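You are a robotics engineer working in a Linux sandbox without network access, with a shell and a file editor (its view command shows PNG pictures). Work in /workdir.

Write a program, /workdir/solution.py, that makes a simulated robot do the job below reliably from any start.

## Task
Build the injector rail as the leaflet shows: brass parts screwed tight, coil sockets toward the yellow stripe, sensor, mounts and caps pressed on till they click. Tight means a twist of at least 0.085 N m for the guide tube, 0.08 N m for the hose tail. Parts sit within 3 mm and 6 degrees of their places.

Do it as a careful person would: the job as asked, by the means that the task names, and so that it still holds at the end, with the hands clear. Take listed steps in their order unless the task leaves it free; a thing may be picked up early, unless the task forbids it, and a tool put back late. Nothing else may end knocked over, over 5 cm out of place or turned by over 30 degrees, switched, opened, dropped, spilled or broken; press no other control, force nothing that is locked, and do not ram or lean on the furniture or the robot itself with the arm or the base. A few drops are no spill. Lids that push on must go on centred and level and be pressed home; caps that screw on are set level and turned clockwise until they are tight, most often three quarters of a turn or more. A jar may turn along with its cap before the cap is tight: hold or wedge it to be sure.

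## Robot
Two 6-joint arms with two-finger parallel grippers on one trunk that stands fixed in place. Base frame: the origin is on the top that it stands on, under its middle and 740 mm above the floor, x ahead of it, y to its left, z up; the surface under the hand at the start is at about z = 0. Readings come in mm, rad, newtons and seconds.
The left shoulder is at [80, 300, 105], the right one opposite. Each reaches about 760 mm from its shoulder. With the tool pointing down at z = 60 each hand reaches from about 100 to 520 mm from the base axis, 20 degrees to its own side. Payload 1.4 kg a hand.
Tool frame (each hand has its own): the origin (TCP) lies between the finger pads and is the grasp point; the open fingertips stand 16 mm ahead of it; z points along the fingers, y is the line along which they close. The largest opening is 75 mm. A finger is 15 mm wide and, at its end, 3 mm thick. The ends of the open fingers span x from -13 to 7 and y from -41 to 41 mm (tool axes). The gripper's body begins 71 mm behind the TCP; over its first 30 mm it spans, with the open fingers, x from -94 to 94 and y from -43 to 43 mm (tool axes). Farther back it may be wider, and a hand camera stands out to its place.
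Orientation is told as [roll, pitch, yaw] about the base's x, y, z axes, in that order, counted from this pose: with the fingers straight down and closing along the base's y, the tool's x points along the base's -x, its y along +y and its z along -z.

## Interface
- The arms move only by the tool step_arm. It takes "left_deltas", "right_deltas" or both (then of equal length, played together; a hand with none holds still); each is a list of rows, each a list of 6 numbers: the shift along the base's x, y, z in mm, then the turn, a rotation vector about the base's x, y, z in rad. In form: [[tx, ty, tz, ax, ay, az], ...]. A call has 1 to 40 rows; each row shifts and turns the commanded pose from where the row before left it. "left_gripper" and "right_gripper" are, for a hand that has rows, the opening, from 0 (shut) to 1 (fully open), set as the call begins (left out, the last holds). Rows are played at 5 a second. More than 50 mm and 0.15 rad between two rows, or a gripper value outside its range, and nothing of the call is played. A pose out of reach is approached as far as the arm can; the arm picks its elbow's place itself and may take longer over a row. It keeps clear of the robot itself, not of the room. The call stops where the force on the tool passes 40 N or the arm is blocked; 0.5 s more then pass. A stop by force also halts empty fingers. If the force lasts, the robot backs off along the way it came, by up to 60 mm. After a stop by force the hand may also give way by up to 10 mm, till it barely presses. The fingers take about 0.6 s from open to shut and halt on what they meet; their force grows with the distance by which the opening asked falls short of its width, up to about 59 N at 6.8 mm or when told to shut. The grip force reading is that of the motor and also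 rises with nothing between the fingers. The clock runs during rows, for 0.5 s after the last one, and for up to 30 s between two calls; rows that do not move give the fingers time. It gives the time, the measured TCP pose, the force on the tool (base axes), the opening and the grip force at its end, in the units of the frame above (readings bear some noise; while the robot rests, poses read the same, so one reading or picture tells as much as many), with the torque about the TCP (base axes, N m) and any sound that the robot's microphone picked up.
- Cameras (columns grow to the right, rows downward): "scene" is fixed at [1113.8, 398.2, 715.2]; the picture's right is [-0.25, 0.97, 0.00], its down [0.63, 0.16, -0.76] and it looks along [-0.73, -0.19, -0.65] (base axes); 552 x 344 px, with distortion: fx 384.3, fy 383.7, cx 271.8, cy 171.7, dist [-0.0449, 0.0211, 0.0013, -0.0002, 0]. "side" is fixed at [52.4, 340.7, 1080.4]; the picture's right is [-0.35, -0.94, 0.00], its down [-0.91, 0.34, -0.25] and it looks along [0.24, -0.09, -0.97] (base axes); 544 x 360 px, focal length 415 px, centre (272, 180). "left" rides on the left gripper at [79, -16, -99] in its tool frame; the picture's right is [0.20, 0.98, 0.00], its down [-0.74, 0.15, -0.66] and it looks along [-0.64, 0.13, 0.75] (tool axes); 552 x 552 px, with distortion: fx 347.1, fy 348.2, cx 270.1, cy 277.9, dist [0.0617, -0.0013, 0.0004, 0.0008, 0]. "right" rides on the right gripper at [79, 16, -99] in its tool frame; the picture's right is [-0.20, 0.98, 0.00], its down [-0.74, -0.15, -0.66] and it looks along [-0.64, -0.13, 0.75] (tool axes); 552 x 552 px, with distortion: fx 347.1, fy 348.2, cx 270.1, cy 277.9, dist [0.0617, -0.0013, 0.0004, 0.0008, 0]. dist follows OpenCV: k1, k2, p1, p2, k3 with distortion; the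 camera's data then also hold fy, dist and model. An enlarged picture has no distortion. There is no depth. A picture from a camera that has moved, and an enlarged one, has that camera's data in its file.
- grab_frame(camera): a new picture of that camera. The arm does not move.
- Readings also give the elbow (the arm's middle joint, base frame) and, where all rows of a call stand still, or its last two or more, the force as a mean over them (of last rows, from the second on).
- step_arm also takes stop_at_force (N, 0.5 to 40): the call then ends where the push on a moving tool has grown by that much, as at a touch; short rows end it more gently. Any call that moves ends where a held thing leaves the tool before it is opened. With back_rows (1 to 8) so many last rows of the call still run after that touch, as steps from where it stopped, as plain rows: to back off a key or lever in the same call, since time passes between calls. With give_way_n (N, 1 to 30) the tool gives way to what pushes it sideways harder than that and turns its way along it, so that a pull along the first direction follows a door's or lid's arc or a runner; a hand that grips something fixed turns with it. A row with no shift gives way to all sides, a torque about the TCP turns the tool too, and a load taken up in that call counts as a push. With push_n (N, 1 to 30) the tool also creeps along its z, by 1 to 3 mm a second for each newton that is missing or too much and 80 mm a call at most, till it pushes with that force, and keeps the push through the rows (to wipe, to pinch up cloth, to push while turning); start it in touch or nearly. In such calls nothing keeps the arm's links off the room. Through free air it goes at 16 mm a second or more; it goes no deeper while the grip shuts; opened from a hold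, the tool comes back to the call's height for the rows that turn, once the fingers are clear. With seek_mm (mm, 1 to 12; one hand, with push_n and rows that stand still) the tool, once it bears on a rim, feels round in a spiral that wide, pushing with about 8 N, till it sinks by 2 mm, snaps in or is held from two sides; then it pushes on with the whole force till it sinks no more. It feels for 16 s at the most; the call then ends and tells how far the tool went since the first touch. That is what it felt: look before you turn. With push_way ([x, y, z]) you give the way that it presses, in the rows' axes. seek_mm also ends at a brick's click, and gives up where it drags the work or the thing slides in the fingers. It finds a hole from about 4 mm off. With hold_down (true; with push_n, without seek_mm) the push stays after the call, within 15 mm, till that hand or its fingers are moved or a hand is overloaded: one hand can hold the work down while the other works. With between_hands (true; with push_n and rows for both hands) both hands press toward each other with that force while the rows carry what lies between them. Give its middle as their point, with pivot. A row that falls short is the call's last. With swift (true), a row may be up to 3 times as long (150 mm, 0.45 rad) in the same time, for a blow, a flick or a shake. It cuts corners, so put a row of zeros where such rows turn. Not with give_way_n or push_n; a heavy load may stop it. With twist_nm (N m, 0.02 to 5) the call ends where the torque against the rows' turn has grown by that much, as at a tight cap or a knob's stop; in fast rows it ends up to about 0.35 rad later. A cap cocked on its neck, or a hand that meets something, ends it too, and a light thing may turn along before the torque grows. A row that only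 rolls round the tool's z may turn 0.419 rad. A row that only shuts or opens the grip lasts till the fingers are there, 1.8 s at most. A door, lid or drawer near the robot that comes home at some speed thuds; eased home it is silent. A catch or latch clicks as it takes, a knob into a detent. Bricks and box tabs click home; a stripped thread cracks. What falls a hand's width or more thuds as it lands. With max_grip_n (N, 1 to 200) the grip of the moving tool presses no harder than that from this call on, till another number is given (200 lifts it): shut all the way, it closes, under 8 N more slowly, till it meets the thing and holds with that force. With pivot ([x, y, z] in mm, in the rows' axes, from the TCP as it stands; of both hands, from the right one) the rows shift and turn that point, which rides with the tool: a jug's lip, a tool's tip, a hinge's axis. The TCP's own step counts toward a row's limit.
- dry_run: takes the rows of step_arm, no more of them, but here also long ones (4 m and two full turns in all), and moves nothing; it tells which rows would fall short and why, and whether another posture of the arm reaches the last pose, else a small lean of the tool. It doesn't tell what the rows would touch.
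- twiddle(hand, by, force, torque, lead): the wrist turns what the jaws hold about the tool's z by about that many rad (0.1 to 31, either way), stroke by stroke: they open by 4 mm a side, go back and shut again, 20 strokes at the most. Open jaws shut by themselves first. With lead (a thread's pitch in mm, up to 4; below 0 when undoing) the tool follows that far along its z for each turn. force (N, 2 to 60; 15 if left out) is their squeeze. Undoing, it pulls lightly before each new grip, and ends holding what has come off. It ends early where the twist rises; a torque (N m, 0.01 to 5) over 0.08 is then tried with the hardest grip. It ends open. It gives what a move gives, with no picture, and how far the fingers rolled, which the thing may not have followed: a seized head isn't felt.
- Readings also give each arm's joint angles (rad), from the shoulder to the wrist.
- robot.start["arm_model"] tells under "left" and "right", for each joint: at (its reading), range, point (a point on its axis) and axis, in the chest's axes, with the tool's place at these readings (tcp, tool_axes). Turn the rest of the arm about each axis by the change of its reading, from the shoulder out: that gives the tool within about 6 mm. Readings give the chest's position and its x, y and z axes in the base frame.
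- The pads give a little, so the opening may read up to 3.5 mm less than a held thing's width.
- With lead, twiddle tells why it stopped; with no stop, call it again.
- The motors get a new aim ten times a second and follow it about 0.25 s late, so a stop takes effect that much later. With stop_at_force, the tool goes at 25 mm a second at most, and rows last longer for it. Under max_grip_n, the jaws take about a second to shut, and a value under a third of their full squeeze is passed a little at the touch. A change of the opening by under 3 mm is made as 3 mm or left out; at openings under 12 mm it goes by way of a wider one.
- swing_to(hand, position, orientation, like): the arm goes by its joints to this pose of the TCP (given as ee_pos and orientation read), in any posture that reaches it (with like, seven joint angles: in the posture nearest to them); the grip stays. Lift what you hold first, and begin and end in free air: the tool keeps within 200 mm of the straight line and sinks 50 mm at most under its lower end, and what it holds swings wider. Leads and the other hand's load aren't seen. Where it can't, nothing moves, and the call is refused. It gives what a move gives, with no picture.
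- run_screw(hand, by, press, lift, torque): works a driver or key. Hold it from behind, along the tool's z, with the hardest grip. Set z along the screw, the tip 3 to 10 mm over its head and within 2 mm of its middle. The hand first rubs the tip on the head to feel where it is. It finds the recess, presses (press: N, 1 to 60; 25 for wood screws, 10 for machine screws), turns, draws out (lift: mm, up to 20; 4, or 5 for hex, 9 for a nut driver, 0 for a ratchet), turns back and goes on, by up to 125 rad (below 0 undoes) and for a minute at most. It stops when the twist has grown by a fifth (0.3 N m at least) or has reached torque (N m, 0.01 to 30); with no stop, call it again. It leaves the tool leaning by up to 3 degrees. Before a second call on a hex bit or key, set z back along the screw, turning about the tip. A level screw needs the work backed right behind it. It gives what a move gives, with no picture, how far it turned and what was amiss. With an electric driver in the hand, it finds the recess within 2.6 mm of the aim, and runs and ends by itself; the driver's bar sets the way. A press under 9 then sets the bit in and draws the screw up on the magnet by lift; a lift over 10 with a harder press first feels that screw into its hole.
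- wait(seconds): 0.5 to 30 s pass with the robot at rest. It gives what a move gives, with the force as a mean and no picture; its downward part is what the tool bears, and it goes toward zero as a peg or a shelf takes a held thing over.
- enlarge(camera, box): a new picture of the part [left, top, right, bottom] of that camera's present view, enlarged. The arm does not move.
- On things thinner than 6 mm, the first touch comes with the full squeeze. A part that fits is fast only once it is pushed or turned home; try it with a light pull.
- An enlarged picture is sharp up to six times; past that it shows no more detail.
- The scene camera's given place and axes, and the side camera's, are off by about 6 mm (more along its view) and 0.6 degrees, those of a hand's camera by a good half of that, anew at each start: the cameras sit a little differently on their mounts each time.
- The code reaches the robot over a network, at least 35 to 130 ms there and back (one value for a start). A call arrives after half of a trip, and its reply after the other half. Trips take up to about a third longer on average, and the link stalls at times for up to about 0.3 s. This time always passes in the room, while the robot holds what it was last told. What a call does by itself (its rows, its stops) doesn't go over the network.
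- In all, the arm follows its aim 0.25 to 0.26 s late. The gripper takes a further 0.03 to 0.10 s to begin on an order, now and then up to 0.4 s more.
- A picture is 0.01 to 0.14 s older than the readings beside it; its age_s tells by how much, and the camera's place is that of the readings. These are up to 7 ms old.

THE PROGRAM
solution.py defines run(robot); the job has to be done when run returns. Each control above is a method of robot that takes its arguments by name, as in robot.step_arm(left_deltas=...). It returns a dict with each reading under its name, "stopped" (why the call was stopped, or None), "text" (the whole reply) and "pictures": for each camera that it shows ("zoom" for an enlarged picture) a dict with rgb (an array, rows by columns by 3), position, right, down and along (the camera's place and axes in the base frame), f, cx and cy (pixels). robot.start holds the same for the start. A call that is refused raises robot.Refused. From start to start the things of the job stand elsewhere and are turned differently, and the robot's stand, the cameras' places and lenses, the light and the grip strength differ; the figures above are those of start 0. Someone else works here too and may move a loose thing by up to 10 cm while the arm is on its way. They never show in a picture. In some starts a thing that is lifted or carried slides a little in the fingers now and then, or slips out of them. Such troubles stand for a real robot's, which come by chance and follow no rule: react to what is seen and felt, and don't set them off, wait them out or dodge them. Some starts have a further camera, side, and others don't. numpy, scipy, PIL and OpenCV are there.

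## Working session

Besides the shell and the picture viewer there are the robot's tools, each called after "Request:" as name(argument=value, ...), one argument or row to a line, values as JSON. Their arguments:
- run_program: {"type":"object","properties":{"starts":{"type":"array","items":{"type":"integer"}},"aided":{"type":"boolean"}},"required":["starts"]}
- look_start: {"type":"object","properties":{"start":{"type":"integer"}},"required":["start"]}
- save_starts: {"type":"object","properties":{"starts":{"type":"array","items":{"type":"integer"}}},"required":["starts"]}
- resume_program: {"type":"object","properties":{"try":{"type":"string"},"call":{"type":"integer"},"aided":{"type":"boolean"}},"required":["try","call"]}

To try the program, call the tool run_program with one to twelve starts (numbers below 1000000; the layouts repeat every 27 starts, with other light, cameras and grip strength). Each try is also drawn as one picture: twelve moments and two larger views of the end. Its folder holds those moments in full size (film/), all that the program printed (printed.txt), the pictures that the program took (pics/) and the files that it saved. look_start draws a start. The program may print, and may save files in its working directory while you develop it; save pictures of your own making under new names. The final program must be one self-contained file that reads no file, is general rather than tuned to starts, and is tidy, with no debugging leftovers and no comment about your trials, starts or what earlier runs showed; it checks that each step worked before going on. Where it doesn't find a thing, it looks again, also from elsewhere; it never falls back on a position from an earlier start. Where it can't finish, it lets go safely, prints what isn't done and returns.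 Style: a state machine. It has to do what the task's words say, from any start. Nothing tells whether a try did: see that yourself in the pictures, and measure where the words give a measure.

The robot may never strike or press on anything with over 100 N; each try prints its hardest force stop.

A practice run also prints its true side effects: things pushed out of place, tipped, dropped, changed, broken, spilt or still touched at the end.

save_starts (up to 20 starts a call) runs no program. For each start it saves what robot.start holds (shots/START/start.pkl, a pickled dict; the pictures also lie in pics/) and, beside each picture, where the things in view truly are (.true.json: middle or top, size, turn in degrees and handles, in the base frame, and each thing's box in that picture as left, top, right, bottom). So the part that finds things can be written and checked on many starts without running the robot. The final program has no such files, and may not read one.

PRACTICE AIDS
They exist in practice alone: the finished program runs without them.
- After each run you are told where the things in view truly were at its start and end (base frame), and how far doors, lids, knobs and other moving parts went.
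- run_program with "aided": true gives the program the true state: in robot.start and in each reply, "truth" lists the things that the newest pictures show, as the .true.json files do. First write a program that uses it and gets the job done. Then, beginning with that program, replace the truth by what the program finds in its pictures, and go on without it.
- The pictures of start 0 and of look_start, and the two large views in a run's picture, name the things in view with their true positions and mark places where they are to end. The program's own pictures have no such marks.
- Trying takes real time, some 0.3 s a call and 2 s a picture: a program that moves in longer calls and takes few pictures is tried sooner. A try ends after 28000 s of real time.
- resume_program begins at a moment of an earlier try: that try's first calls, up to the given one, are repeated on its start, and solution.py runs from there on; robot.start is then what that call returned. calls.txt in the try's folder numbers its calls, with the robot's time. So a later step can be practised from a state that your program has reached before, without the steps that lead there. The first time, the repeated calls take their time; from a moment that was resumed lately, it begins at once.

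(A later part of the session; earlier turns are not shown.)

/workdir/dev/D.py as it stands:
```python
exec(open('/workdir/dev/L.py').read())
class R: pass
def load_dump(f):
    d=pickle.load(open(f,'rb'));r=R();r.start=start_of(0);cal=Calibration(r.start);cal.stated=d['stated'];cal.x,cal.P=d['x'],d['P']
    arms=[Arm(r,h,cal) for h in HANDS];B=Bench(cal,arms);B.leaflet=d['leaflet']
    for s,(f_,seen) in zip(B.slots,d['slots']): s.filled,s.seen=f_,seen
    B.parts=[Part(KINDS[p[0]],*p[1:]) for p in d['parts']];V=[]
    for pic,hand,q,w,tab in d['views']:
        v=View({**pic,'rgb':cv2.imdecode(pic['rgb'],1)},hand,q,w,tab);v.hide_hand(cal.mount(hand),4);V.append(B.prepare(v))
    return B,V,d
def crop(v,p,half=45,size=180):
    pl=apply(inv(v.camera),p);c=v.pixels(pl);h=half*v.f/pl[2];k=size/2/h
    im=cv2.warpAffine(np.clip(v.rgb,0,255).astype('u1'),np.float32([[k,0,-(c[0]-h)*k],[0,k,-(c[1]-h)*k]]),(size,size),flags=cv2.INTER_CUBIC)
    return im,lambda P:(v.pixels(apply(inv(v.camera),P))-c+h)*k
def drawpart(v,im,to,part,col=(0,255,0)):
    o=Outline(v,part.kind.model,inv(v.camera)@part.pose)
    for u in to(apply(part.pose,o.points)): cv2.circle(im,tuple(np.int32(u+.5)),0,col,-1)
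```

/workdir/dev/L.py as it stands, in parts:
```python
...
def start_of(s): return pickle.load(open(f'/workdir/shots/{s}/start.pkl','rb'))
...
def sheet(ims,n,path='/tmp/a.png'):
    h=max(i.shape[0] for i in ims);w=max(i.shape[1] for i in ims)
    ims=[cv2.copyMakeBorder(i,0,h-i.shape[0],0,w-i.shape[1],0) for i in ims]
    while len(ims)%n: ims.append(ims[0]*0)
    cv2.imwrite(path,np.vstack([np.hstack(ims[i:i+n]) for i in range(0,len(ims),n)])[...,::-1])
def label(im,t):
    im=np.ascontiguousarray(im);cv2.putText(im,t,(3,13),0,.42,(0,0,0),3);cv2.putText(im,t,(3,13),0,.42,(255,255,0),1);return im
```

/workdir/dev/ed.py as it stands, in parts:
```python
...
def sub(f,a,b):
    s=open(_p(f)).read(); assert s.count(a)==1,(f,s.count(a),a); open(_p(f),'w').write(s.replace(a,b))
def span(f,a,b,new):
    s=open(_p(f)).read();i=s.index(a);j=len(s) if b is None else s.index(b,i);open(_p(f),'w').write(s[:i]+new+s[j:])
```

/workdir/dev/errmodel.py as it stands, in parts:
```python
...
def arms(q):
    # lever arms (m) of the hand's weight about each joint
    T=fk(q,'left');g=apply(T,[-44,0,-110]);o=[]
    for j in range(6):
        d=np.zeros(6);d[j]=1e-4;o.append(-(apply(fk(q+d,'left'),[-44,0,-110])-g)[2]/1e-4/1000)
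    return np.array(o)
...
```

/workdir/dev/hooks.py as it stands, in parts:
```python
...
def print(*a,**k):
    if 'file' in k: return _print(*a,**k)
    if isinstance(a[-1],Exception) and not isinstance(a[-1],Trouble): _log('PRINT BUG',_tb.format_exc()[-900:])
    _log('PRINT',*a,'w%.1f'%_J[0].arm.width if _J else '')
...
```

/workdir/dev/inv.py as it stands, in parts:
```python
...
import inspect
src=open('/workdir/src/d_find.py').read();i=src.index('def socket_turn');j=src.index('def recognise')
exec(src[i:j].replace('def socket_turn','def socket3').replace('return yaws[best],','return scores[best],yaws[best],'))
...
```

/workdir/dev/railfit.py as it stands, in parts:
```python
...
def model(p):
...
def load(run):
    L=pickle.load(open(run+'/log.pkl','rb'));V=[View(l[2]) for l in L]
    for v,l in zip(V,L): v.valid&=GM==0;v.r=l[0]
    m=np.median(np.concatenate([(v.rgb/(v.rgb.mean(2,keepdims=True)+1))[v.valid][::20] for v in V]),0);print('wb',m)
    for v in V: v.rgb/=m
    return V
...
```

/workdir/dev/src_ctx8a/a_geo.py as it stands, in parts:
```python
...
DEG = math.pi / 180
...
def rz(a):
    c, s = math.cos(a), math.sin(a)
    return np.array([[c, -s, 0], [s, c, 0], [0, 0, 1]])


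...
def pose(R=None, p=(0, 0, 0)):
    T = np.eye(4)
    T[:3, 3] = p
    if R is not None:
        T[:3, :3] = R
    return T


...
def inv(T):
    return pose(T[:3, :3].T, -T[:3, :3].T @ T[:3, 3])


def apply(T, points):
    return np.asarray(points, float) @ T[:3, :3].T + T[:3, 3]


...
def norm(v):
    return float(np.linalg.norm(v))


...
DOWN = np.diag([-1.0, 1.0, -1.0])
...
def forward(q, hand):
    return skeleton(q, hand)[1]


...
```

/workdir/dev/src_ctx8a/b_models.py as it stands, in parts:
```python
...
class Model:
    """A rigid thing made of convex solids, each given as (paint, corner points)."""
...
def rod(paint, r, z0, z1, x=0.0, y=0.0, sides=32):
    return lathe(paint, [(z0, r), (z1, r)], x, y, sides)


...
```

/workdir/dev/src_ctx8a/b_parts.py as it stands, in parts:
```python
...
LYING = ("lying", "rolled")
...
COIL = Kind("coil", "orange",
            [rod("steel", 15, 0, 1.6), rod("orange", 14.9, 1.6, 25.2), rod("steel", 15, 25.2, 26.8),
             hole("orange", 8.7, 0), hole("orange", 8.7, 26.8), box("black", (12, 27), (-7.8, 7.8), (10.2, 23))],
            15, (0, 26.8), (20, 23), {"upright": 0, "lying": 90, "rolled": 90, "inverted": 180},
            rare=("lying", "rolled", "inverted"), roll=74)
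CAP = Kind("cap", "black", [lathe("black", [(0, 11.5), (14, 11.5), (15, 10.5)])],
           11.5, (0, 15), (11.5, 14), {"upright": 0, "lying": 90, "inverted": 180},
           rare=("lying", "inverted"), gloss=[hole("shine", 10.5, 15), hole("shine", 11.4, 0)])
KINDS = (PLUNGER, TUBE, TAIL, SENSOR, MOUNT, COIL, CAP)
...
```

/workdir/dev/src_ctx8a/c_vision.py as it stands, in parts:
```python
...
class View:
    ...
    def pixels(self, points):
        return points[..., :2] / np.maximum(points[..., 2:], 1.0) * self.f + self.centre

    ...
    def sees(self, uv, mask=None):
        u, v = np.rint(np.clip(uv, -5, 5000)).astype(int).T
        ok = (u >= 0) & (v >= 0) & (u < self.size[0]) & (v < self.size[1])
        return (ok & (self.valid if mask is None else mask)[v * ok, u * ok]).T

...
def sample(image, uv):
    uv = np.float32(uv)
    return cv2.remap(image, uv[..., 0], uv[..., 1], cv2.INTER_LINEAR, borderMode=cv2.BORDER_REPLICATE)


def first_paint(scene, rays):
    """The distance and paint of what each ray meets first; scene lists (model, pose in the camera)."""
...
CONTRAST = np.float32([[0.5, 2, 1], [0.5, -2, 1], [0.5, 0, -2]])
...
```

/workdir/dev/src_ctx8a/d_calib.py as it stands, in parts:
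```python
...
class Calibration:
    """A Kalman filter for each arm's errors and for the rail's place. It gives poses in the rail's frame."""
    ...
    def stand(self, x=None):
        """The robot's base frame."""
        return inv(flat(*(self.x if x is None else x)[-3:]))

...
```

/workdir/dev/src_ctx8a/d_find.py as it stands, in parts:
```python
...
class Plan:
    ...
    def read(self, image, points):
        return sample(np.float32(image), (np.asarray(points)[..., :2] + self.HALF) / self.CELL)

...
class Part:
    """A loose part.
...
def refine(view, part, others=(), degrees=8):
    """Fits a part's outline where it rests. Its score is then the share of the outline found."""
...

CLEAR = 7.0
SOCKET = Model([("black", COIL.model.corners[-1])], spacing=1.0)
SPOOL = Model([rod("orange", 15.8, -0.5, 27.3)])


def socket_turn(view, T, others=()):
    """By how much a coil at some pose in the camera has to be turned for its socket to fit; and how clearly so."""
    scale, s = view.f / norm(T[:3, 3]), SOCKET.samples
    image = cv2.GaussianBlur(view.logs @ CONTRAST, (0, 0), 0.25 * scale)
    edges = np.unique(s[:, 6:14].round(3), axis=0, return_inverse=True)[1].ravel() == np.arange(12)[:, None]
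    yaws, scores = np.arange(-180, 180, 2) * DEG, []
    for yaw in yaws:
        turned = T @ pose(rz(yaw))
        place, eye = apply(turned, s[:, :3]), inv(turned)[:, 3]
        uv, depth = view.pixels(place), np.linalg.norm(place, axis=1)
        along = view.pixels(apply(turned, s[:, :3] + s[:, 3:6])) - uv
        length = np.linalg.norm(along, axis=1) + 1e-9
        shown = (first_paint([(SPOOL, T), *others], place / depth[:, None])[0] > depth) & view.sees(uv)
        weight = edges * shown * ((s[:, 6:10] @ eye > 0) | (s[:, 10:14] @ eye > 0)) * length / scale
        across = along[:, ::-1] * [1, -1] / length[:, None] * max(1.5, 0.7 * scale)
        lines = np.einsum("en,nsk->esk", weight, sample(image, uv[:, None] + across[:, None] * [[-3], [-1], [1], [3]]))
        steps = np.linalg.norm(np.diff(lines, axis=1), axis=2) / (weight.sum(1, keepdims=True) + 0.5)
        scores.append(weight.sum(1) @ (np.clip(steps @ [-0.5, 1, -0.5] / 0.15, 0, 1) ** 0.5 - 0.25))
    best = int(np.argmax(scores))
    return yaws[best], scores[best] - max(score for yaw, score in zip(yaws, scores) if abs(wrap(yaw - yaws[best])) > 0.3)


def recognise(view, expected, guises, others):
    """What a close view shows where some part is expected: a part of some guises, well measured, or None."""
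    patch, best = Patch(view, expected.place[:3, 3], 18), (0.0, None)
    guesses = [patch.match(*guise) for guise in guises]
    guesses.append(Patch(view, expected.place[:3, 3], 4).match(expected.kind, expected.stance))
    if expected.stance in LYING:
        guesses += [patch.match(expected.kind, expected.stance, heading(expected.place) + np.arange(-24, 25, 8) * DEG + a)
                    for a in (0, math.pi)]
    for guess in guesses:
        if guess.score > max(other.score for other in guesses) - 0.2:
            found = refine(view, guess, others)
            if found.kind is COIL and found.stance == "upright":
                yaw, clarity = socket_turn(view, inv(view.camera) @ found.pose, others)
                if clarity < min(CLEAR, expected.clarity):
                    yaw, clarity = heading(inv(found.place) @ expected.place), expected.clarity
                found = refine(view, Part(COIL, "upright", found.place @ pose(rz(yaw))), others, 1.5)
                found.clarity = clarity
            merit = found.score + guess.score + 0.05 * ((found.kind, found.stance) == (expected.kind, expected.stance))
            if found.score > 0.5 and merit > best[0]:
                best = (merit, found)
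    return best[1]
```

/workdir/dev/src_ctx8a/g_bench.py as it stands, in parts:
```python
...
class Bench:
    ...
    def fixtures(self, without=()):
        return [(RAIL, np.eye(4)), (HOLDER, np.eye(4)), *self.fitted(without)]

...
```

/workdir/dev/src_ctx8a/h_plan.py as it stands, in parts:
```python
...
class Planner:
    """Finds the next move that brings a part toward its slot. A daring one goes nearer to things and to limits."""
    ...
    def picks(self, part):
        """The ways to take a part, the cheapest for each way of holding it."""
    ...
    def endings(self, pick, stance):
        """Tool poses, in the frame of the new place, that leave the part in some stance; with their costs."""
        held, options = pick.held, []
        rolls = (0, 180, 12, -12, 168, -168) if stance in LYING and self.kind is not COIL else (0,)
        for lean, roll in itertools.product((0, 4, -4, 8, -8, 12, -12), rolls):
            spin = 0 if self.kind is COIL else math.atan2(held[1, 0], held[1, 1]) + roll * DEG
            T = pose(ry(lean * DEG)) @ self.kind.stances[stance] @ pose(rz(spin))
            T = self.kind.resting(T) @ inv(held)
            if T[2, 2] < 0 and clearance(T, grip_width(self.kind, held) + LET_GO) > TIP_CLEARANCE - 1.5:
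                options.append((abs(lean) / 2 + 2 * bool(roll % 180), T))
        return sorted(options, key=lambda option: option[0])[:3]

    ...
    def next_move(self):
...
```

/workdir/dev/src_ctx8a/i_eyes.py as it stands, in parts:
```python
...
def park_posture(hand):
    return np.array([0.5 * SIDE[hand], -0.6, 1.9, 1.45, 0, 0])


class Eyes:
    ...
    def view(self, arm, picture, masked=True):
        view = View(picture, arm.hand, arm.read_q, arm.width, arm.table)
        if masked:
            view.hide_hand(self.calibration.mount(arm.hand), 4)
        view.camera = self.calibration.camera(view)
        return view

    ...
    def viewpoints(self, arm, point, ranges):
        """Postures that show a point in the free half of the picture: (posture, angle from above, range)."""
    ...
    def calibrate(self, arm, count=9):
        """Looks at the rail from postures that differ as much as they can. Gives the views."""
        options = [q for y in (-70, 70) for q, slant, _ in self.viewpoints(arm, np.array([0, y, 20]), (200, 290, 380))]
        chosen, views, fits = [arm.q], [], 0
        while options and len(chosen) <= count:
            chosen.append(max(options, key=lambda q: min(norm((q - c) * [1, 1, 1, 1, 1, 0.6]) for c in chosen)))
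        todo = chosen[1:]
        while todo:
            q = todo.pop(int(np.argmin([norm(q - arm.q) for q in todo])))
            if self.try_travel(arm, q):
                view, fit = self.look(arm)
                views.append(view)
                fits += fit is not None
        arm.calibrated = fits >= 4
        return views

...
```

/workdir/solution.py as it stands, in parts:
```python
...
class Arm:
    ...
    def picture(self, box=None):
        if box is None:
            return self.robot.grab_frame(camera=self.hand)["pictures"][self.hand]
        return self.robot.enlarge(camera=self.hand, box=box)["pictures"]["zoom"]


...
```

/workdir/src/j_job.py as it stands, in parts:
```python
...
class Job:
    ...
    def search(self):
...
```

```bash
cd /workdir; cat > dev/dr.py <<'EOF'
import sys,re,glob
for f in sorted(glob.glob('runs/%s_*/log.txt'%sys.argv[1])):
    out=[];last=None
    for l in open(f):
        t=l.split()[0] if l.split() else ''
        if ' DROP' in l: out.append('\n   %s DROP %s'%(t,l.split()[2]))
        elif 'RECOVERED' in l: out.append('%s REC'%t)
        elif '  loose' in l: m=re.search(r'sup (\S+) (\w+)',l);last=(t,m.group(2)[:3],m.group(1))
        elif '  truth' in l and last:
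            m=re.search(r'(coil|cap) z\S+ yaw(\S+) tilt(\d+)',l);out.append('%d:%s/%s'%(float(last[0]),last[1],m.group(3) if m else '-'))
        elif '  plan ' in l: m=re.search(r"-> \W*(\w+)",l);out.append('>'+(m.group(1)[:3] if m else 'NONE'))
        elif 'PRINT' in l and not re.search('test drop|recovered|Not done',l): out.append('[%s %s]'%(t,l.split('PRINT')[1].strip()[9:45]))
        elif re.search(' (SEARCH|COMB) ',l): out.append('%s %s'%(t,l.split()[1]))
    print(f[5:-8],' '.join(out))
EOF
python dev/dr.py 022; python - <<'EOF'
import pickle,numpy as np
np.set_printoptions(precision=2,suppress=True,linewidth=170)
O=sum([pickle.load(open('/tmp/inv%d.pkl'%i,'rb')) for i in(0,1)],[])
for k in('coil','cap'):
    R=[r for f,n,r in O if n==k];print(k,len(R))
    for st in R[0]:
        if st!='upright':
            d=np.array([np.array(r['upright'])-r[st] for r in R]);m=d[:,0]+d[:,1]
            print('  ',st,'merit',np.percentile(m,[0,2,10,50,90]),'socket',np.percentile(d[:,2],[0,2,10,50,90]))
EOF
```

```text
022_start0 83:upr/- >slo 92:upr/- 
   103.0 DROP coil 109:Non/- 115:inv/- 120:upr/- >slo 128:upr/- 134.7 REC 142:upr/- >slo 146:upr/- 
   157.9 DROP cap 164:upr/- >slo 170:upr/- 177.2 REC 184:upr/- >slo 192:upr/- 
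   203.8 DROP coil 210:lyi/- 215:rol/- >rol 225:lyi/- >upr 230:lyi/- >slo 253:upr/- 261.6 REC 273:inv/- >lyi 282:Non/- 291:upr/- >slo 297:upr/- 
   307.2 DROP cap 316:upr/- >slo 321:inv/- >lyi 324:inv/- >upr 353:Non/- 362:inv/- >lyi 370:inv/- >upr 397:lyi/- >slo 421:upr/- 429.8 REC
022_start1 73:upr/- >NONE >NONE >upr 93:upr/- >NONE >NONE >slo 106:upr/- >NONE >NONE >upr 120:upr/- 141:upr/- >slo 148:upr/- 
   158.3 DROP coil 166:Non/- 172:rol/- 179:rol/- >rol 188:rol/- >upr 212:rol/- >slo 233:upr/- 240.6 REC 249:upr/- >slo 256:upr/- 
   265.4 DROP cap 270:Non/- 276:upr/- >slo 282:upr/- 289.3 REC 299:upr/- >slo 306:upr/- 
   317.7 DROP coil 325:Non/- 331:rol/- 336:Non/- 336.7 SEARCH 458:rol/- >rol 471:rol/- >upr 504:rol/- >slo 535:upr/- 541.7 REC
022_start15 72:upr/- >slo 80:upr/- 
   92.1 DROP coil 97:Non/- 103:upr/- >slo 112:upr/- 119.8 REC 128:upr/- >slo 131:upr/- 
   145.0 DROP cap 154:Non/- 154.4 SEARCH 173.3 SEARCH 173.3 COMB 250:inv/- >NONE >NONE >inv 265:inv/- [270.5 no clear way for the arm w21.6] 289:inv/- >inv 299:inv/- [305.7 the cap is not held as it should be ] 311:inv/- >lyi 319:Non/- 327:inv/- >NONE >NONE >lyi 350:Non/- 360:Non/- 365:inv/- >inv 373:Non/- 380:upr/- >NONE >NONE >slo 399:inv/- >lyi 404:Non/- 407.8 SEARCH 427.9 SEARCH 427.9 COMB
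022_start16 70:upr/- >slo 79:upr/- 
   90.7 DROP coil 98:Non/- 103:Non/- 103.5 SEARCH 206:Non/- 206.0 SEARCH 206.0 COMB 338:Non/- 338.9 SEARCH 400:lyi/- >lyi 409:lyi/- >upr 444:lyi/- >slo 472:upr/- 480.1 REC
022_start18 74:upr/- >slo 77:upr/- 
   88.3 DROP coil 96:Non/- 100:Non/- 100.7 SEARCH 206:Non/- 206.9 SEARCH 206.9 COMB 361.4 SEARCH 439:rol/- >rol 455:rol/- >upr 481:rol/- >slo 505:upr/- 511.8 REC
022_start19 75:upr/- >slo 82:upr/- 
   92.5 DROP coil 99:Non/- 104:inv/- 111:inv/- >NONE >NONE >NONE >NONE [111.0 no way to take the coil w0.0] 147:inv/- >NONE >NONE >NONE >NONE [147.1 no way to take the coil w0.0] 179.9 SEARCH 211:inv/- 217:upr/- >slo 223:inv/- >NONE >NONE >NONE >NONE [223.3 no way to take the coil w48.4] 258:inv/- >NONE >NONE >NONE >NONE [258.3 no way to take the coil w48.4] 294:Non/- 294.9 SEARCH 294.9 COMB 305:inv/- 312:Non/- 312.3 SEARCH 352:upr/- >slo 358:inv/- >NONE >NONE >NONE >NONE [358.0 no way to take the coil w60.3] 392:Non/- 392.1 SEARCH 392.1 COMB
022_start22 71:upr/- >slo 76:upr/- 
   87.2 DROP coil 94:Non/- 101:upr/- >slo 109:upr/- 116.7 REC 123:upr/- >slo 128:upr/- 
   139.9 DROP cap 151:Non/- 157:upr/- >slo 162:upr/- 169.0 REC 176:upr/- >slo 185:upr/- 
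   195.3 DROP coil 202:lyi/- 208:lyi/- >upr 214:lyi/- >slo 237:upr/- 245.3 REC 254:upr/- >slo 263:upr/- 
   272.6 DROP cap 276:upr/- >slo 283:upr/- 287.9 REC 296:upr/- >slo 300:upr/- 
   311.8 DROP coil 320:Non/- 324:inv/- 330:Non/- 337:inv/- >NONE >inv 372:Non/- 379:Non/- 379.4 SEARCH 445:inv/- >lyi 471:inv/- >rol 501:inv/- >rol 527:rol/- >upr 554:rol/- >slo 578:upr/- 586.0 REC
022_start23 74:upr/- >slo 83:upr/- 
   93.6 DROP coil 100:Non/- 107:Non/- 107.8 SEARCH 203:lyi/- >lyi 212:lyi/- >upr 231:lyi/- >slo 252:upr/- 259.9 REC 268:upr/- >slo 276:upr/- 
   286.3 DROP cap 292:upr/- >slo 296:upr/- 302.4 REC 311:upr/- >slo 317:upr/- 
   327.8 DROP coil 334:Non/- 339:rol/- 345:rol/- >upr 353:rol/- >slo 375:upr/- 383.0 REC 390:Non/- 397:upr/- >slo 401:upr/- 
   412.6 DROP cap 417:Non/- 417.8 SEARCH
022_start24 71:upr/- >slo 79:upr/- 
   90.1 DROP coil 97:Non/- 103:Non/- 103.0 SEARCH 207:lyi/- >lyi 226:Non/- 236:lyi/- >lyi 255:lyi/- >lyi >lyi 290:Non/- 299:lyi/- 309:Non/- 314:Non/- 314.8 SEARCH 314.8 COMB
022_start26 70:upr/- >slo 75:upr/- 
   84.7 DROP coil 90:Non/- 96:lyi/- 101:Non/- 101.8 SEARCH 198:lyi/- >lyi 213:lyi/- >upr 244:lyi/- >slo 273:upr/- 280.9 REC 288:upr/- >slo 293:upr/- 
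   305.2 DROP cap 312:upr/- >slo 316:upr/- 322.2 REC 329:upr/- >slo 333:upr/- 
   344.3 DROP coil 351:Non/- 357:inv/- 362:inv/- >NONE >NONE [362.1 no way to take the coil w0.0] 397:inv/- >NONE >NONE [397.1 no way to take the coil w0.0]
022_start6 70:upr/- >slo 75:upr/- 
   85.2 DROP coil 90:Non/- 96:rol/- 101:lyi/- >lyi 110:lyi/- [117.5 the coil is not held as it should be] 123:rol/- >upr 129:rol/- [135.6 the coil is not held as it should be] 141:rol/- >upr 147:lyi/- >lyi 155:lyi/- >lyi 186:rol/- >rol 196:rol/- >upr 217:rol/- >slo 242:upr/- 248.7 REC 256:upr/- >slo 261:upr/- 
   270.4 DROP cap 277:Non/- 283:upr/- >slo 289:upr/- 294.8 REC 302:upr/- >slo 307:upr/- 
   318.0 DROP coil 326:Non/- 332:lyi/- 339:Non/- 339.1 SEARCH 450:Non/-
022_start8 77:upr/- >slo 86:upr/- [92.4 the arm was stopped: stopped in row ] 97:upr/- >slo 103:upr/- 
   112.8 DROP coil 120:Non/- 125:Non/- 125.7 SEARCH 224:lyi/- >upr 229:lyi/- >slo 247:upr/- 254.3 REC 263:Non/- 268:Non/- 277:upr/- >slo 281:upr/- 
   290.4 DROP cap 296:upr/- >slo 309:upr/- 315.2 REC 325:upr/- >slo 332:upr/- 
   343.9 DROP coil 351:Non/- 358:Non/- 358.4 SEARCH 401:inv/- 407:inv/- >NONE >NONE [407.5 no way to take the coil w0.0]
coil 122
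   lying merit [0.13 0.59 0.76 0.89 1.09] socket [15.8  19.76 29.64 52.59 68.11]
   rolled merit [0.08 0.55 0.76 0.93 1.06] socket [15.8  19.76 29.64 52.59 68.11]
   inverted merit [-0.44 -0.02  0.01  0.1   0.17] socket [-8.07 -1.64  9.33 29.2  46.8 ]
cap 104
   lying merit [-0.04  0.28  0.43  0.62  0.75] socket [0. 0. 0. 0. 0.]
   inverted merit [-0.14 -0.07 -0.02  0.    0.08] socket [0. 0. 0. 0. 0.]
```

```bash
cd /workdir && cat > /tmp/c.py <<'EOF'
exec(open('/workdir/dev/D.py').read())
ims=[];co=[]
for f in sorted(glob.glob('runs/022_*/d_*_loose.pkl')):
    d=pickle.load(open(f,'rb'));k=KINDS[d['extra'][0]]
    if k not in(CAP,COIL): continue
    r=R();r.start=start_of(0) if not ims and not co else S;S=r.start;cal=Calibration(S);cal.x=d['x']
    c=d['extra'][2][:3,3]
    t=[t for t in d['truth'] or [] if norm((apply(cal.stand(),t['centre'])-c)[:2])<20]
    co.append(1)
    if not t: continue
    if k is CAP and (t[0].get('tilt',0)>60 or d['extra'][1]=='inverted'):
        im=cv2.imdecode(d['views'][0][0]['rgb'],1);h=im.shape[0]
        ims.append(label(cv2.resize(im[h//5:-h//5,h//5:-h//5],(150,150),interpolation=cv2.INTER_AREA),'%s %s %s t%d'%(f.split('/')[1][9:],f[-13:-10],d['extra'][1][0],t[0].get('tilt'))))
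    if k is COIL and (t[0].get('tilt',0)>120 or d['extra'][1]=='inverted'): print(f.split('/')[1][9:],f[-13:-10],d['extra'][1][:3],t[0].get('tilt'),end='; ')
sheet(ims[:40],8)
EOF
OMP_NUM_THREADS=1 python /tmp/c.py
```

```text
19 104 upr 180; 19 111 upr 180; 19 147 upr 180; 19 211 upr 180; 19 217 upr 180; 19 223 upr 180; 19 258 upr 180; 19 305 upr 180; 19 312 upr 180; 19 352 upr 180; 19 358 upr 180; 19 392 upr 180; 22 324 upr 180; 22 337 upr 180; 22 372 inv 180; 22 379 upr 180; 22 445 upr 180; 22 471 inv 180; 22 501 inv 180; 26 357 upr 180; 26 362 upr 180; 26 397 upr 180; 8 401 upr 180; 8 407 inv 180; 
```

View /tmp/a.png

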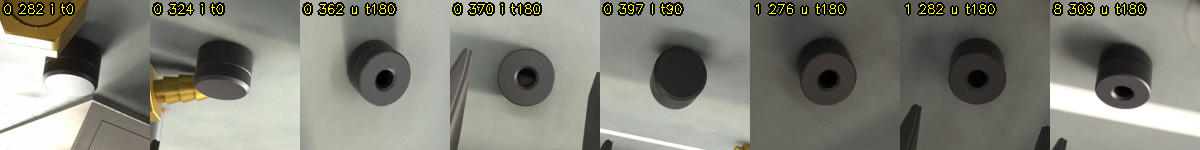

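```bash
cd /workdir && cat > /tmp/e.py <<'EOF'
exec(open('dev/ed.py').read())
span('d_find.py','CLEAR = 7.0','def recognise','''CLEAR = 7.0
SOCKET = Model([("black", COIL.model.corners[-1])], spacing=1.0)
SOCKET_YAWS = np.arange(-180, 180, 2) * DEG
SPOOL = Model([rod("orange", 15.8, -0.5, 27.3)])


def socket_scores(view, T, stance, others):
    """How well the socket of a coil that stands at some place in the camera fits, for each turn of the coil."""
    scale, s = view.f / norm(T[:3, 3]), SOCKET.samples
    image = cv2.GaussianBlur(view.logs @ CONTRAST, (0, 0), 0.25 * scale)
    edges = np.unique(s[:, 6:14].round(3), axis=0, return_inverse=True)[1].ravel() == np.arange(12)[:, None]
    scores = []
    for yaw in SOCKET_YAWS:
        turned = T @ pose(rz(yaw)) @ COIL.stances[stance]
        place, eye = apply(turned, s[:, :3]), inv(turned)[:, 3]
        uv, depth = view.pixels(place), np.linalg.norm(place, axis=1)
        along = view.pixels(apply(turned, s[:, :3] + s[:, 3:6])) - uv
        length = np.linalg.norm(along, axis=1) + 1e-9
        shown = (first_paint([(SPOOL, T), *others], place / depth[:, None])[0] > depth) & view.sees(uv)
        weight = edges * shown * ((s[:, 6:10] @ eye > 0) | (s[:, 10:14] @ eye > 0)) * length / scale
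        across = along[:, ::-1] * [1, -1] / length[:, None] * max(1.5, 0.7 * scale)
        lines = np.einsum("en,nsk->esk", weight, sample(image, uv[:, None] + across[:, None] * [[-3], [-1], [1], [3]]))
        steps = np.linalg.norm(np.diff(lines, axis=1), axis=2) / (weight.sum(1, keepdims=True) + 0.5)
        scores.append(weight.sum(1) @ (np.clip(steps @ [-0.5, 1, -0.5] / 0.15, 0, 1) ** 0.5 - 0.25))
    return np.array(scores) + 3 * (stance == "upright")


def orient_coil(view, coil, expected, stances, others):
    """A standing coil, with the way up and the turn that its socket shows; as expected if that was seen more clearly."""
    scores = np.array([socket_scores(view, inv(view.camera) @ coil.place, stance, others) for stance in stances])
    row, column = np.unravel_index(scores.argmax(), scores.shape)
    best, coil = scores.max(), Part(COIL, stances[row], coil.place @ pose(rz(SOCKET_YAWS[column])))
    scores[row, np.cos(SOCKET_YAWS - SOCKET_YAWS[column]) > math.cos(0.3)] = -np.inf
    clarity = best - scores.max()
    if clarity < min(CLEAR, expected.clarity):
        coil, clarity = Part(COIL, expected.stance, pose(expected.place[:3, :3], coil.place[:3, 3])), expected.clarity
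    coil = refine(view, coil, others, 1.5)
    coil.clarity = clarity
    return coil


def bore_contrast(view, cap):
    """How much darker the middle of a standing cap's upper face is than the rest of it."""
    around = np.arange(0, 360, 15) * DEG
    rings = [apply(inv(view.camera) @ cap.place, [(r * math.cos(a), r * math.sin(a), CAP.length) for a in around])
             for r in (2.0, 7.5)]
    middle, rim = (sample(view.logs, view.pixels(ring)[None])[0].mean(1) for ring in rings)
    return np.percentile(rim, 25) - np.percentile(middle, 25)


''')
span('d_find.py','''            if found.kind is COIL and found.stance == "upright":''','            merit = found.score','''            stances = [stance for kind, stance in guises if kind is found.kind and stance not in LYING]
            if found.kind is COIL and found.stance in stances:
                found = orient_coil(view, found, expected, stances, others)
            if found.kind is CAP and found.stance in stances:
                found = Part(CAP, stances[-1 if bore_contrast(view, found) > 0.25 else 0], found.place, found.score)
''')
sub('h_plan.py','''        rolls = (0, 180, 12, -12, 168, -168) if stance in LYING and self.kind is not COIL else (0,)
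        for lean, roll in itertools.product((0, 4, -4, 8, -8, 12, -12), rolls):
            spin = 0 if self.kind is COIL else math.atan2(held[1, 0], held[1, 1]) + roll * DEG
''','''        rolls = (0, 16, -16, 45, -45, 75, -75) if self.kind is COIL else (0, 180, 12, -12, 168, -168)
        for lean, roll in itertools.product((0, 4, -4, 8, -8, 12, -12), rolls if stance in LYING else [0]):
            spin = roll * DEG + (0 if self.kind is COIL else math.atan2(held[1, 0], held[1, 1]))
''')
EOF
python /tmp/e.py; cat > /tmp/c.py <<'EOF'
exec(open('/workdir/dev/D.py').read())
S=start_of(0);cap=[];t0=time.time()
for f in sorted(glob.glob('runs/022_*/d_*_loose.pkl'))+sorted(glob.glob('runs/021_*/d_1[5-9]*_loose.pkl')):
    d=pickle.load(open(f,'rb'));k=KINDS[d['extra'][0]]
    if k not in(CAP,COIL): continue
    cal=Calibration(S);cal.x=d['x'];c=d['extra'][2][:3,3]
    t=[t for t in d['truth'] or [] if norm((apply(cal.stand(),t['centre'])-c)[:2])<20]
    if not t or 30<t[0].get('tilt',0)<150 or k is COIL and t[0].get('tilt',0)<150: continue
    B,V,d=load_dump(f);v=V[0];e=Part(k,*d['extra'][1:]);others=[(m,inv(v.camera)@T) for m,T in B.fixtures()]
    r=recognise(v,e,[(k,'upright'),(k,'inverted')][:1+(k is COIL)],others)
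    if k is COIL: print(f.split('/')[1][9:],f[-13:-10],r and '%s %.0f %.2f'%(r.stance[:3],r.clarity,r.score),end='; ')
    elif r: cap.append((t[0]['tilt'],bore_contrast(v,r)))
    if time.time()-t0>50: break
cap=np.array(cap);print('\ninv',cap[cap[:,0]>150,1],'up',np.sort(cap[cap[:,0]<30,1])[-8:],len(cap))
EOF
cat > /tmp/p.py <<'EOF'
exec(open('/workdir/dev/D.py').read())
for f in ['runs/022_start19/d_0111_loose.pkl','runs/022_start26/d_0362_loose.pkl','runs/022_start8/d_0407_loose.pkl']:
    B,V,d=load_dump(f);v=V[0];e=Part(COIL,*d['extra'][1:]);p=min(B.parts,key=lambda p:norm(p.centre-e.centre))
    for a in B.arms:
        T=forward(park_posture(a.hand),a.hand);M=T[:3,:3]@DOWN
        a.reading={a.hand+'_ee_pos':T[:3,3],a.hand+'_orientation':[math.atan2(M[2,1],M[2,2]),-math.asin(M[2,0]),math.atan2(M[1,0],M[0,0])]}
    t0=time.time();P=Planner(B,B.arms[:1],p,B.slots[12],False);m=P.next_move()
    print(p.stance,p.centre,len(P.picks(p)),m and (m.cost,m.tilt/DEG,m.result.stance),'%.0fs'%(time.time()-t0),flush=True)
EOF
(OMP_NUM_THREADS=1 timeout 70 python /tmp/c.py > /tmp/c.log 2>&1 & OMP_NUM_THREADS=1 timeout 70 python /tmp/p.py; wait); cat /tmp/c.log
```

```text
inverted [-82.74 -19.13  11.01] 118 (np.float64(45.00646807553785), 165.0, 'rolled') 18s
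inverted [  62.18 -169.75   10.23] 30 (np.float64(42.886905127444706), -130.0, 'rolled') 3s
inverted [-119.62  177.79   11.13] 126 None 21s
19 104 inv 30 0.62; 19 111 inv 21 0.64; 19 147 inv 10 0.74; 19 211 inv 29 0.63; 19 217 inv 10 0.66; 19 223 inv 25 0.69; 19 258 inv 19 0.72; 19 305 upr 0 0.56; 19 312 None; 19 352 inv 22 0.69; 19 358 inv 3 0.65; 19 392 None; 22 324 inv 1 0.60; 22 337 inv 14 0.71; 22 372 inv 4 0.50; 22 379 inv 18 0.57; 22 445 inv 10 0.69; 22 471 inv 6 0.81; 22 501 upr 6 0.65; 26 357 inv 6 0.73; 26 362 inv 48 0.71; 26 397 inv 43 0.72; 8 401 inv 10 0.64; 8 407 upr 13 0.64; 
inv [2.09 1.49 1.69 1.41 1.62] up [0.02 0.02 0.03 0.03 0.03 0.05 0.05 0.1 ] 138
```

```bash
cd /workdir && sed -i 's/bore_contrast(view, found) > 0.25/bore_contrast(view, found) > 0.5/' src/d_find.py && cat src/*.py > solution.py && python - <<'EOF'
import ast,re,collections
s=open('solution.py').read();t=ast.parse(s)
words=collections.Counter(re.findall(r'[A-Za-z_]\w*',re.sub(r'""".*?"""','',s,flags=re.S)))
names=set()
for n in ast.walk(t):
    if isinstance(n,(ast.FunctionDef,ast.ClassDef)): names.add(n.name)
    elif isinstance(n,ast.Name) and isinstance(n.ctx,ast.Store): names.add(n.id)
    elif isinstance(n,ast.Attribute) and isinstance(n.ctx,ast.Store): names.add(n.attr)
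    elif isinstance(n,ast.arg): names.add(n.arg)
    elif isinstance(n,ast.alias): names.add(n.asname or n.name)
print('unused',[n for n in names if words[n]<2])
loads={n.attr for n in ast.walk(t) if isinstance(n,ast.Attribute) and isinstance(n.ctx,ast.Load)}
print('never read',{n.attr for n in ast.walk(t) if isinstance(n,ast.Attribute) and isinstance(n.ctx,ast.Store)}-loads)
for f in ast.walk(t):
    if isinstance(f,ast.FunctionDef):
        L={n.id for n in ast.walk(f) if isinstance(n,ast.Name) and isinstance(n.ctx,ast.Load)}
        u=({n.id for n in ast.walk(f) if isinstance(n,ast.Name) and isinstance(n.ctx,ast.Store)}|{a.arg for a in f.args.args})-L-{'_','self'}
        if u: print(f.name,u)
print('long',[(i+1,len(l)) for i,l in enumerate(s.split('\n')) if len(l)>122])
print([l.strip() for l in s.split('\n') if '#' in l and '# ---' not in l])
EOF
sed -n 1,22p solution.py
```

```text
unused []
never read {'found', 'miss', 'strength'}
calibrate {'slant'}
long [(681, 124), (1104, 129)]
["# For each paint: weights on the logarithms of red, green and blue (against the table's colour),", '# and the values between which a pixel comes to count as that paint.', "# Joint offsets, camera mount, sag of the joints under the arm's weight, shift and lean of the arm's base.", 'GIVE = 1.3  # mm by which the arm yields to a newton', '# Helpers', '# States']
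import itertools
import math

import cv2
import numpy as np
from scipy.spatial import ConvexHull

DEG = math.pi / 180
UP = np.array([0.0, 0.0, 1.0])
HANDS = ("left", "right")


# ------------------------------------------------------------------ geometry

def rx(a):
    c, s = math.cos(a), math.sin(a)
    return np.array([[1, 0, 0], [0, c, -s], [0, s, c]])


def ry(a):
    c, s = math.cos(a), math.sin(a)
    return np.array([[c, 0, s], [0, 1, 0], [-s, 0, c]])
```

```bash
cd /workdir && grep -n "self.found\|self.miss\b\|self.strength\|\.found" src/*.py | cut -c1-220; sed -n '681p;1104p' solution.py; grep -n -A42 "^class Fit" src/c_vision.py | cut -d- -f2- | cut -c1-170
```

```text
src/c_vision.py:221:            self.outline, self.found, self.miss, self.strength = outline, found, miss, strength
    rim = [(x, y, 12) for x in (-30, 42) for y in range(-80, 81, 20)] + [(x, y, 12) for x in (-25, 25) for y in (-140, 140)]
CAMERA_BALLS = np.array([(80, -16, -102, 17), (84, -17, -116, 21), (10, -7, -113, 11), (30, -10, -113, 11), (50, -13, -113, 11)])
187:class Fit:
    """Fits a model's outline to a view, from an expected pose in the camera and its covariance.

    pose: the fitted pose; step: from the expected pose to it; information: what the edges tell of it;
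    support: the share of the outline that was found; length: how much outline there was to find.
    """

    def __init__(self, view, model, expected, covariance, reach, others=(), first=None):
        prior = np.zeros((7, 7))
        prior[:6, :6], prior[6, 6] = np.linalg.inv(covariance), 1 / 0.25 ** 2
        self.pose, self.support, self.length = expected if first is None else first, 0.0, 0.0
        x, data = np.append(gap(expected, self.pose), 0), np.zeros((7, 7))
        fine = max(2.0, 0.5 * view.f / norm(expected[:3, 3]))
        reaches = [reach * 0.62 ** k for k in range(12) if reach * 0.62 ** k > fine] + [fine, fine]
        for reach in reaches:
            outline = Outline(view, model, self.pose, others)
            found, strength = outline.search(self.pose, reach)
            if np.count_nonzero(strength) < 5:
                self.support = 0.0
                break
            noise, points, normals = max(0.7, reach / 3), outline.points, outline.normals
            for _ in range(3):
                place = apply(self.pose, points)
                miss = ((found - view.pixels(place)) * normals).sum(1) - x[6]
                g = np.column_stack([normals, -(normals * place[:, :2]).sum(1) / place[:, 2]])
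                g = (g * view.f / place[:, 2:]) @ self.pose[:3, :3]
                J = np.column_stack([g, np.cross(points, g), np.ones(len(g))])
                weight = outline.weight * strength / (noise ** 2 + 2 * miss ** 2)
                data = J.T @ (J * weight[:, None])
                d = np.linalg.solve(data + prior, J.T @ (weight * miss) - prior @ x)
                self.pose = self.pose @ small(d[:6])
                x = np.append(gap(expected, self.pose), x[6] + d[6])
            self.length = outline.weight.sum()
            self.support = (outline.weight * strength / (1 + (2 * miss / fine) ** 4)).sum() / self.length
            self.outline, self.found, self.miss, self.strength = outline, found, miss, strength
        self.step, self.surprise = x[:6], math.sqrt(x[:6] @ prior[:6, :6] @ x[:6])
        self.information = data[:6, :6] - np.outer(data[:6, 6], data[6, :6]) / (data[6, 6] + prior[6, 6])
        self.covariance = covariance


def absorb(P, J, fit):
    """A Kalman step for a state with covariance P, on which the fitted pose depends by J."""
    S, H, C = fit.covariance, fit.information, P @ J.T
```

```bash
cd /workdir && grep -n "fit.outline\|rail.outline" src/*.py; cat > /tmp/e.py <<'EOF'
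exec(open('dev/ed.py').read())
sub('c_vision.py','            self.outline, self.found, self.miss, self.strength = outline, found, miss, strength\n','')
sub('i_eyes.py','for q, slant, _ in self.viewpoints(arm, np.array([0, y, 20])','for q, _, _ in self.viewpoints(arm, np.array([0, y, 20])')
sub('d_calib.py','range(-80, 81, 20)] + [(x, y, 12)','range(-80, 81, 20)]\n    rim += [(x, y, 12)')
sub('e_room.py','(84, -17, -116, 21), (10','(84, -17, -116, 21),\n                         (10')
sub('a_geo.py','import itertools\n','''"""Builds the injector rail.

The hand cameras find the rail and calibrate the arms against it; all poses are then kept in the rail's frame, in mm.
Each part is found, regrasped until it points the right way, set in its place, fastened and checked in a new picture.
"""
import itertools
''')
EOF
python /tmp/e.py; cat src/*.py > solution.py; cp solution.py dev/sol_A.py; cp -r src dev/src_A; python -c "import solution" && (OMP_NUM_THREADS=1 timeout 50 python dev/mock.py 15 | tail -2)
```

```text
15 #################### robot 1279s calls 607 picks 29 cpu 25s 
```

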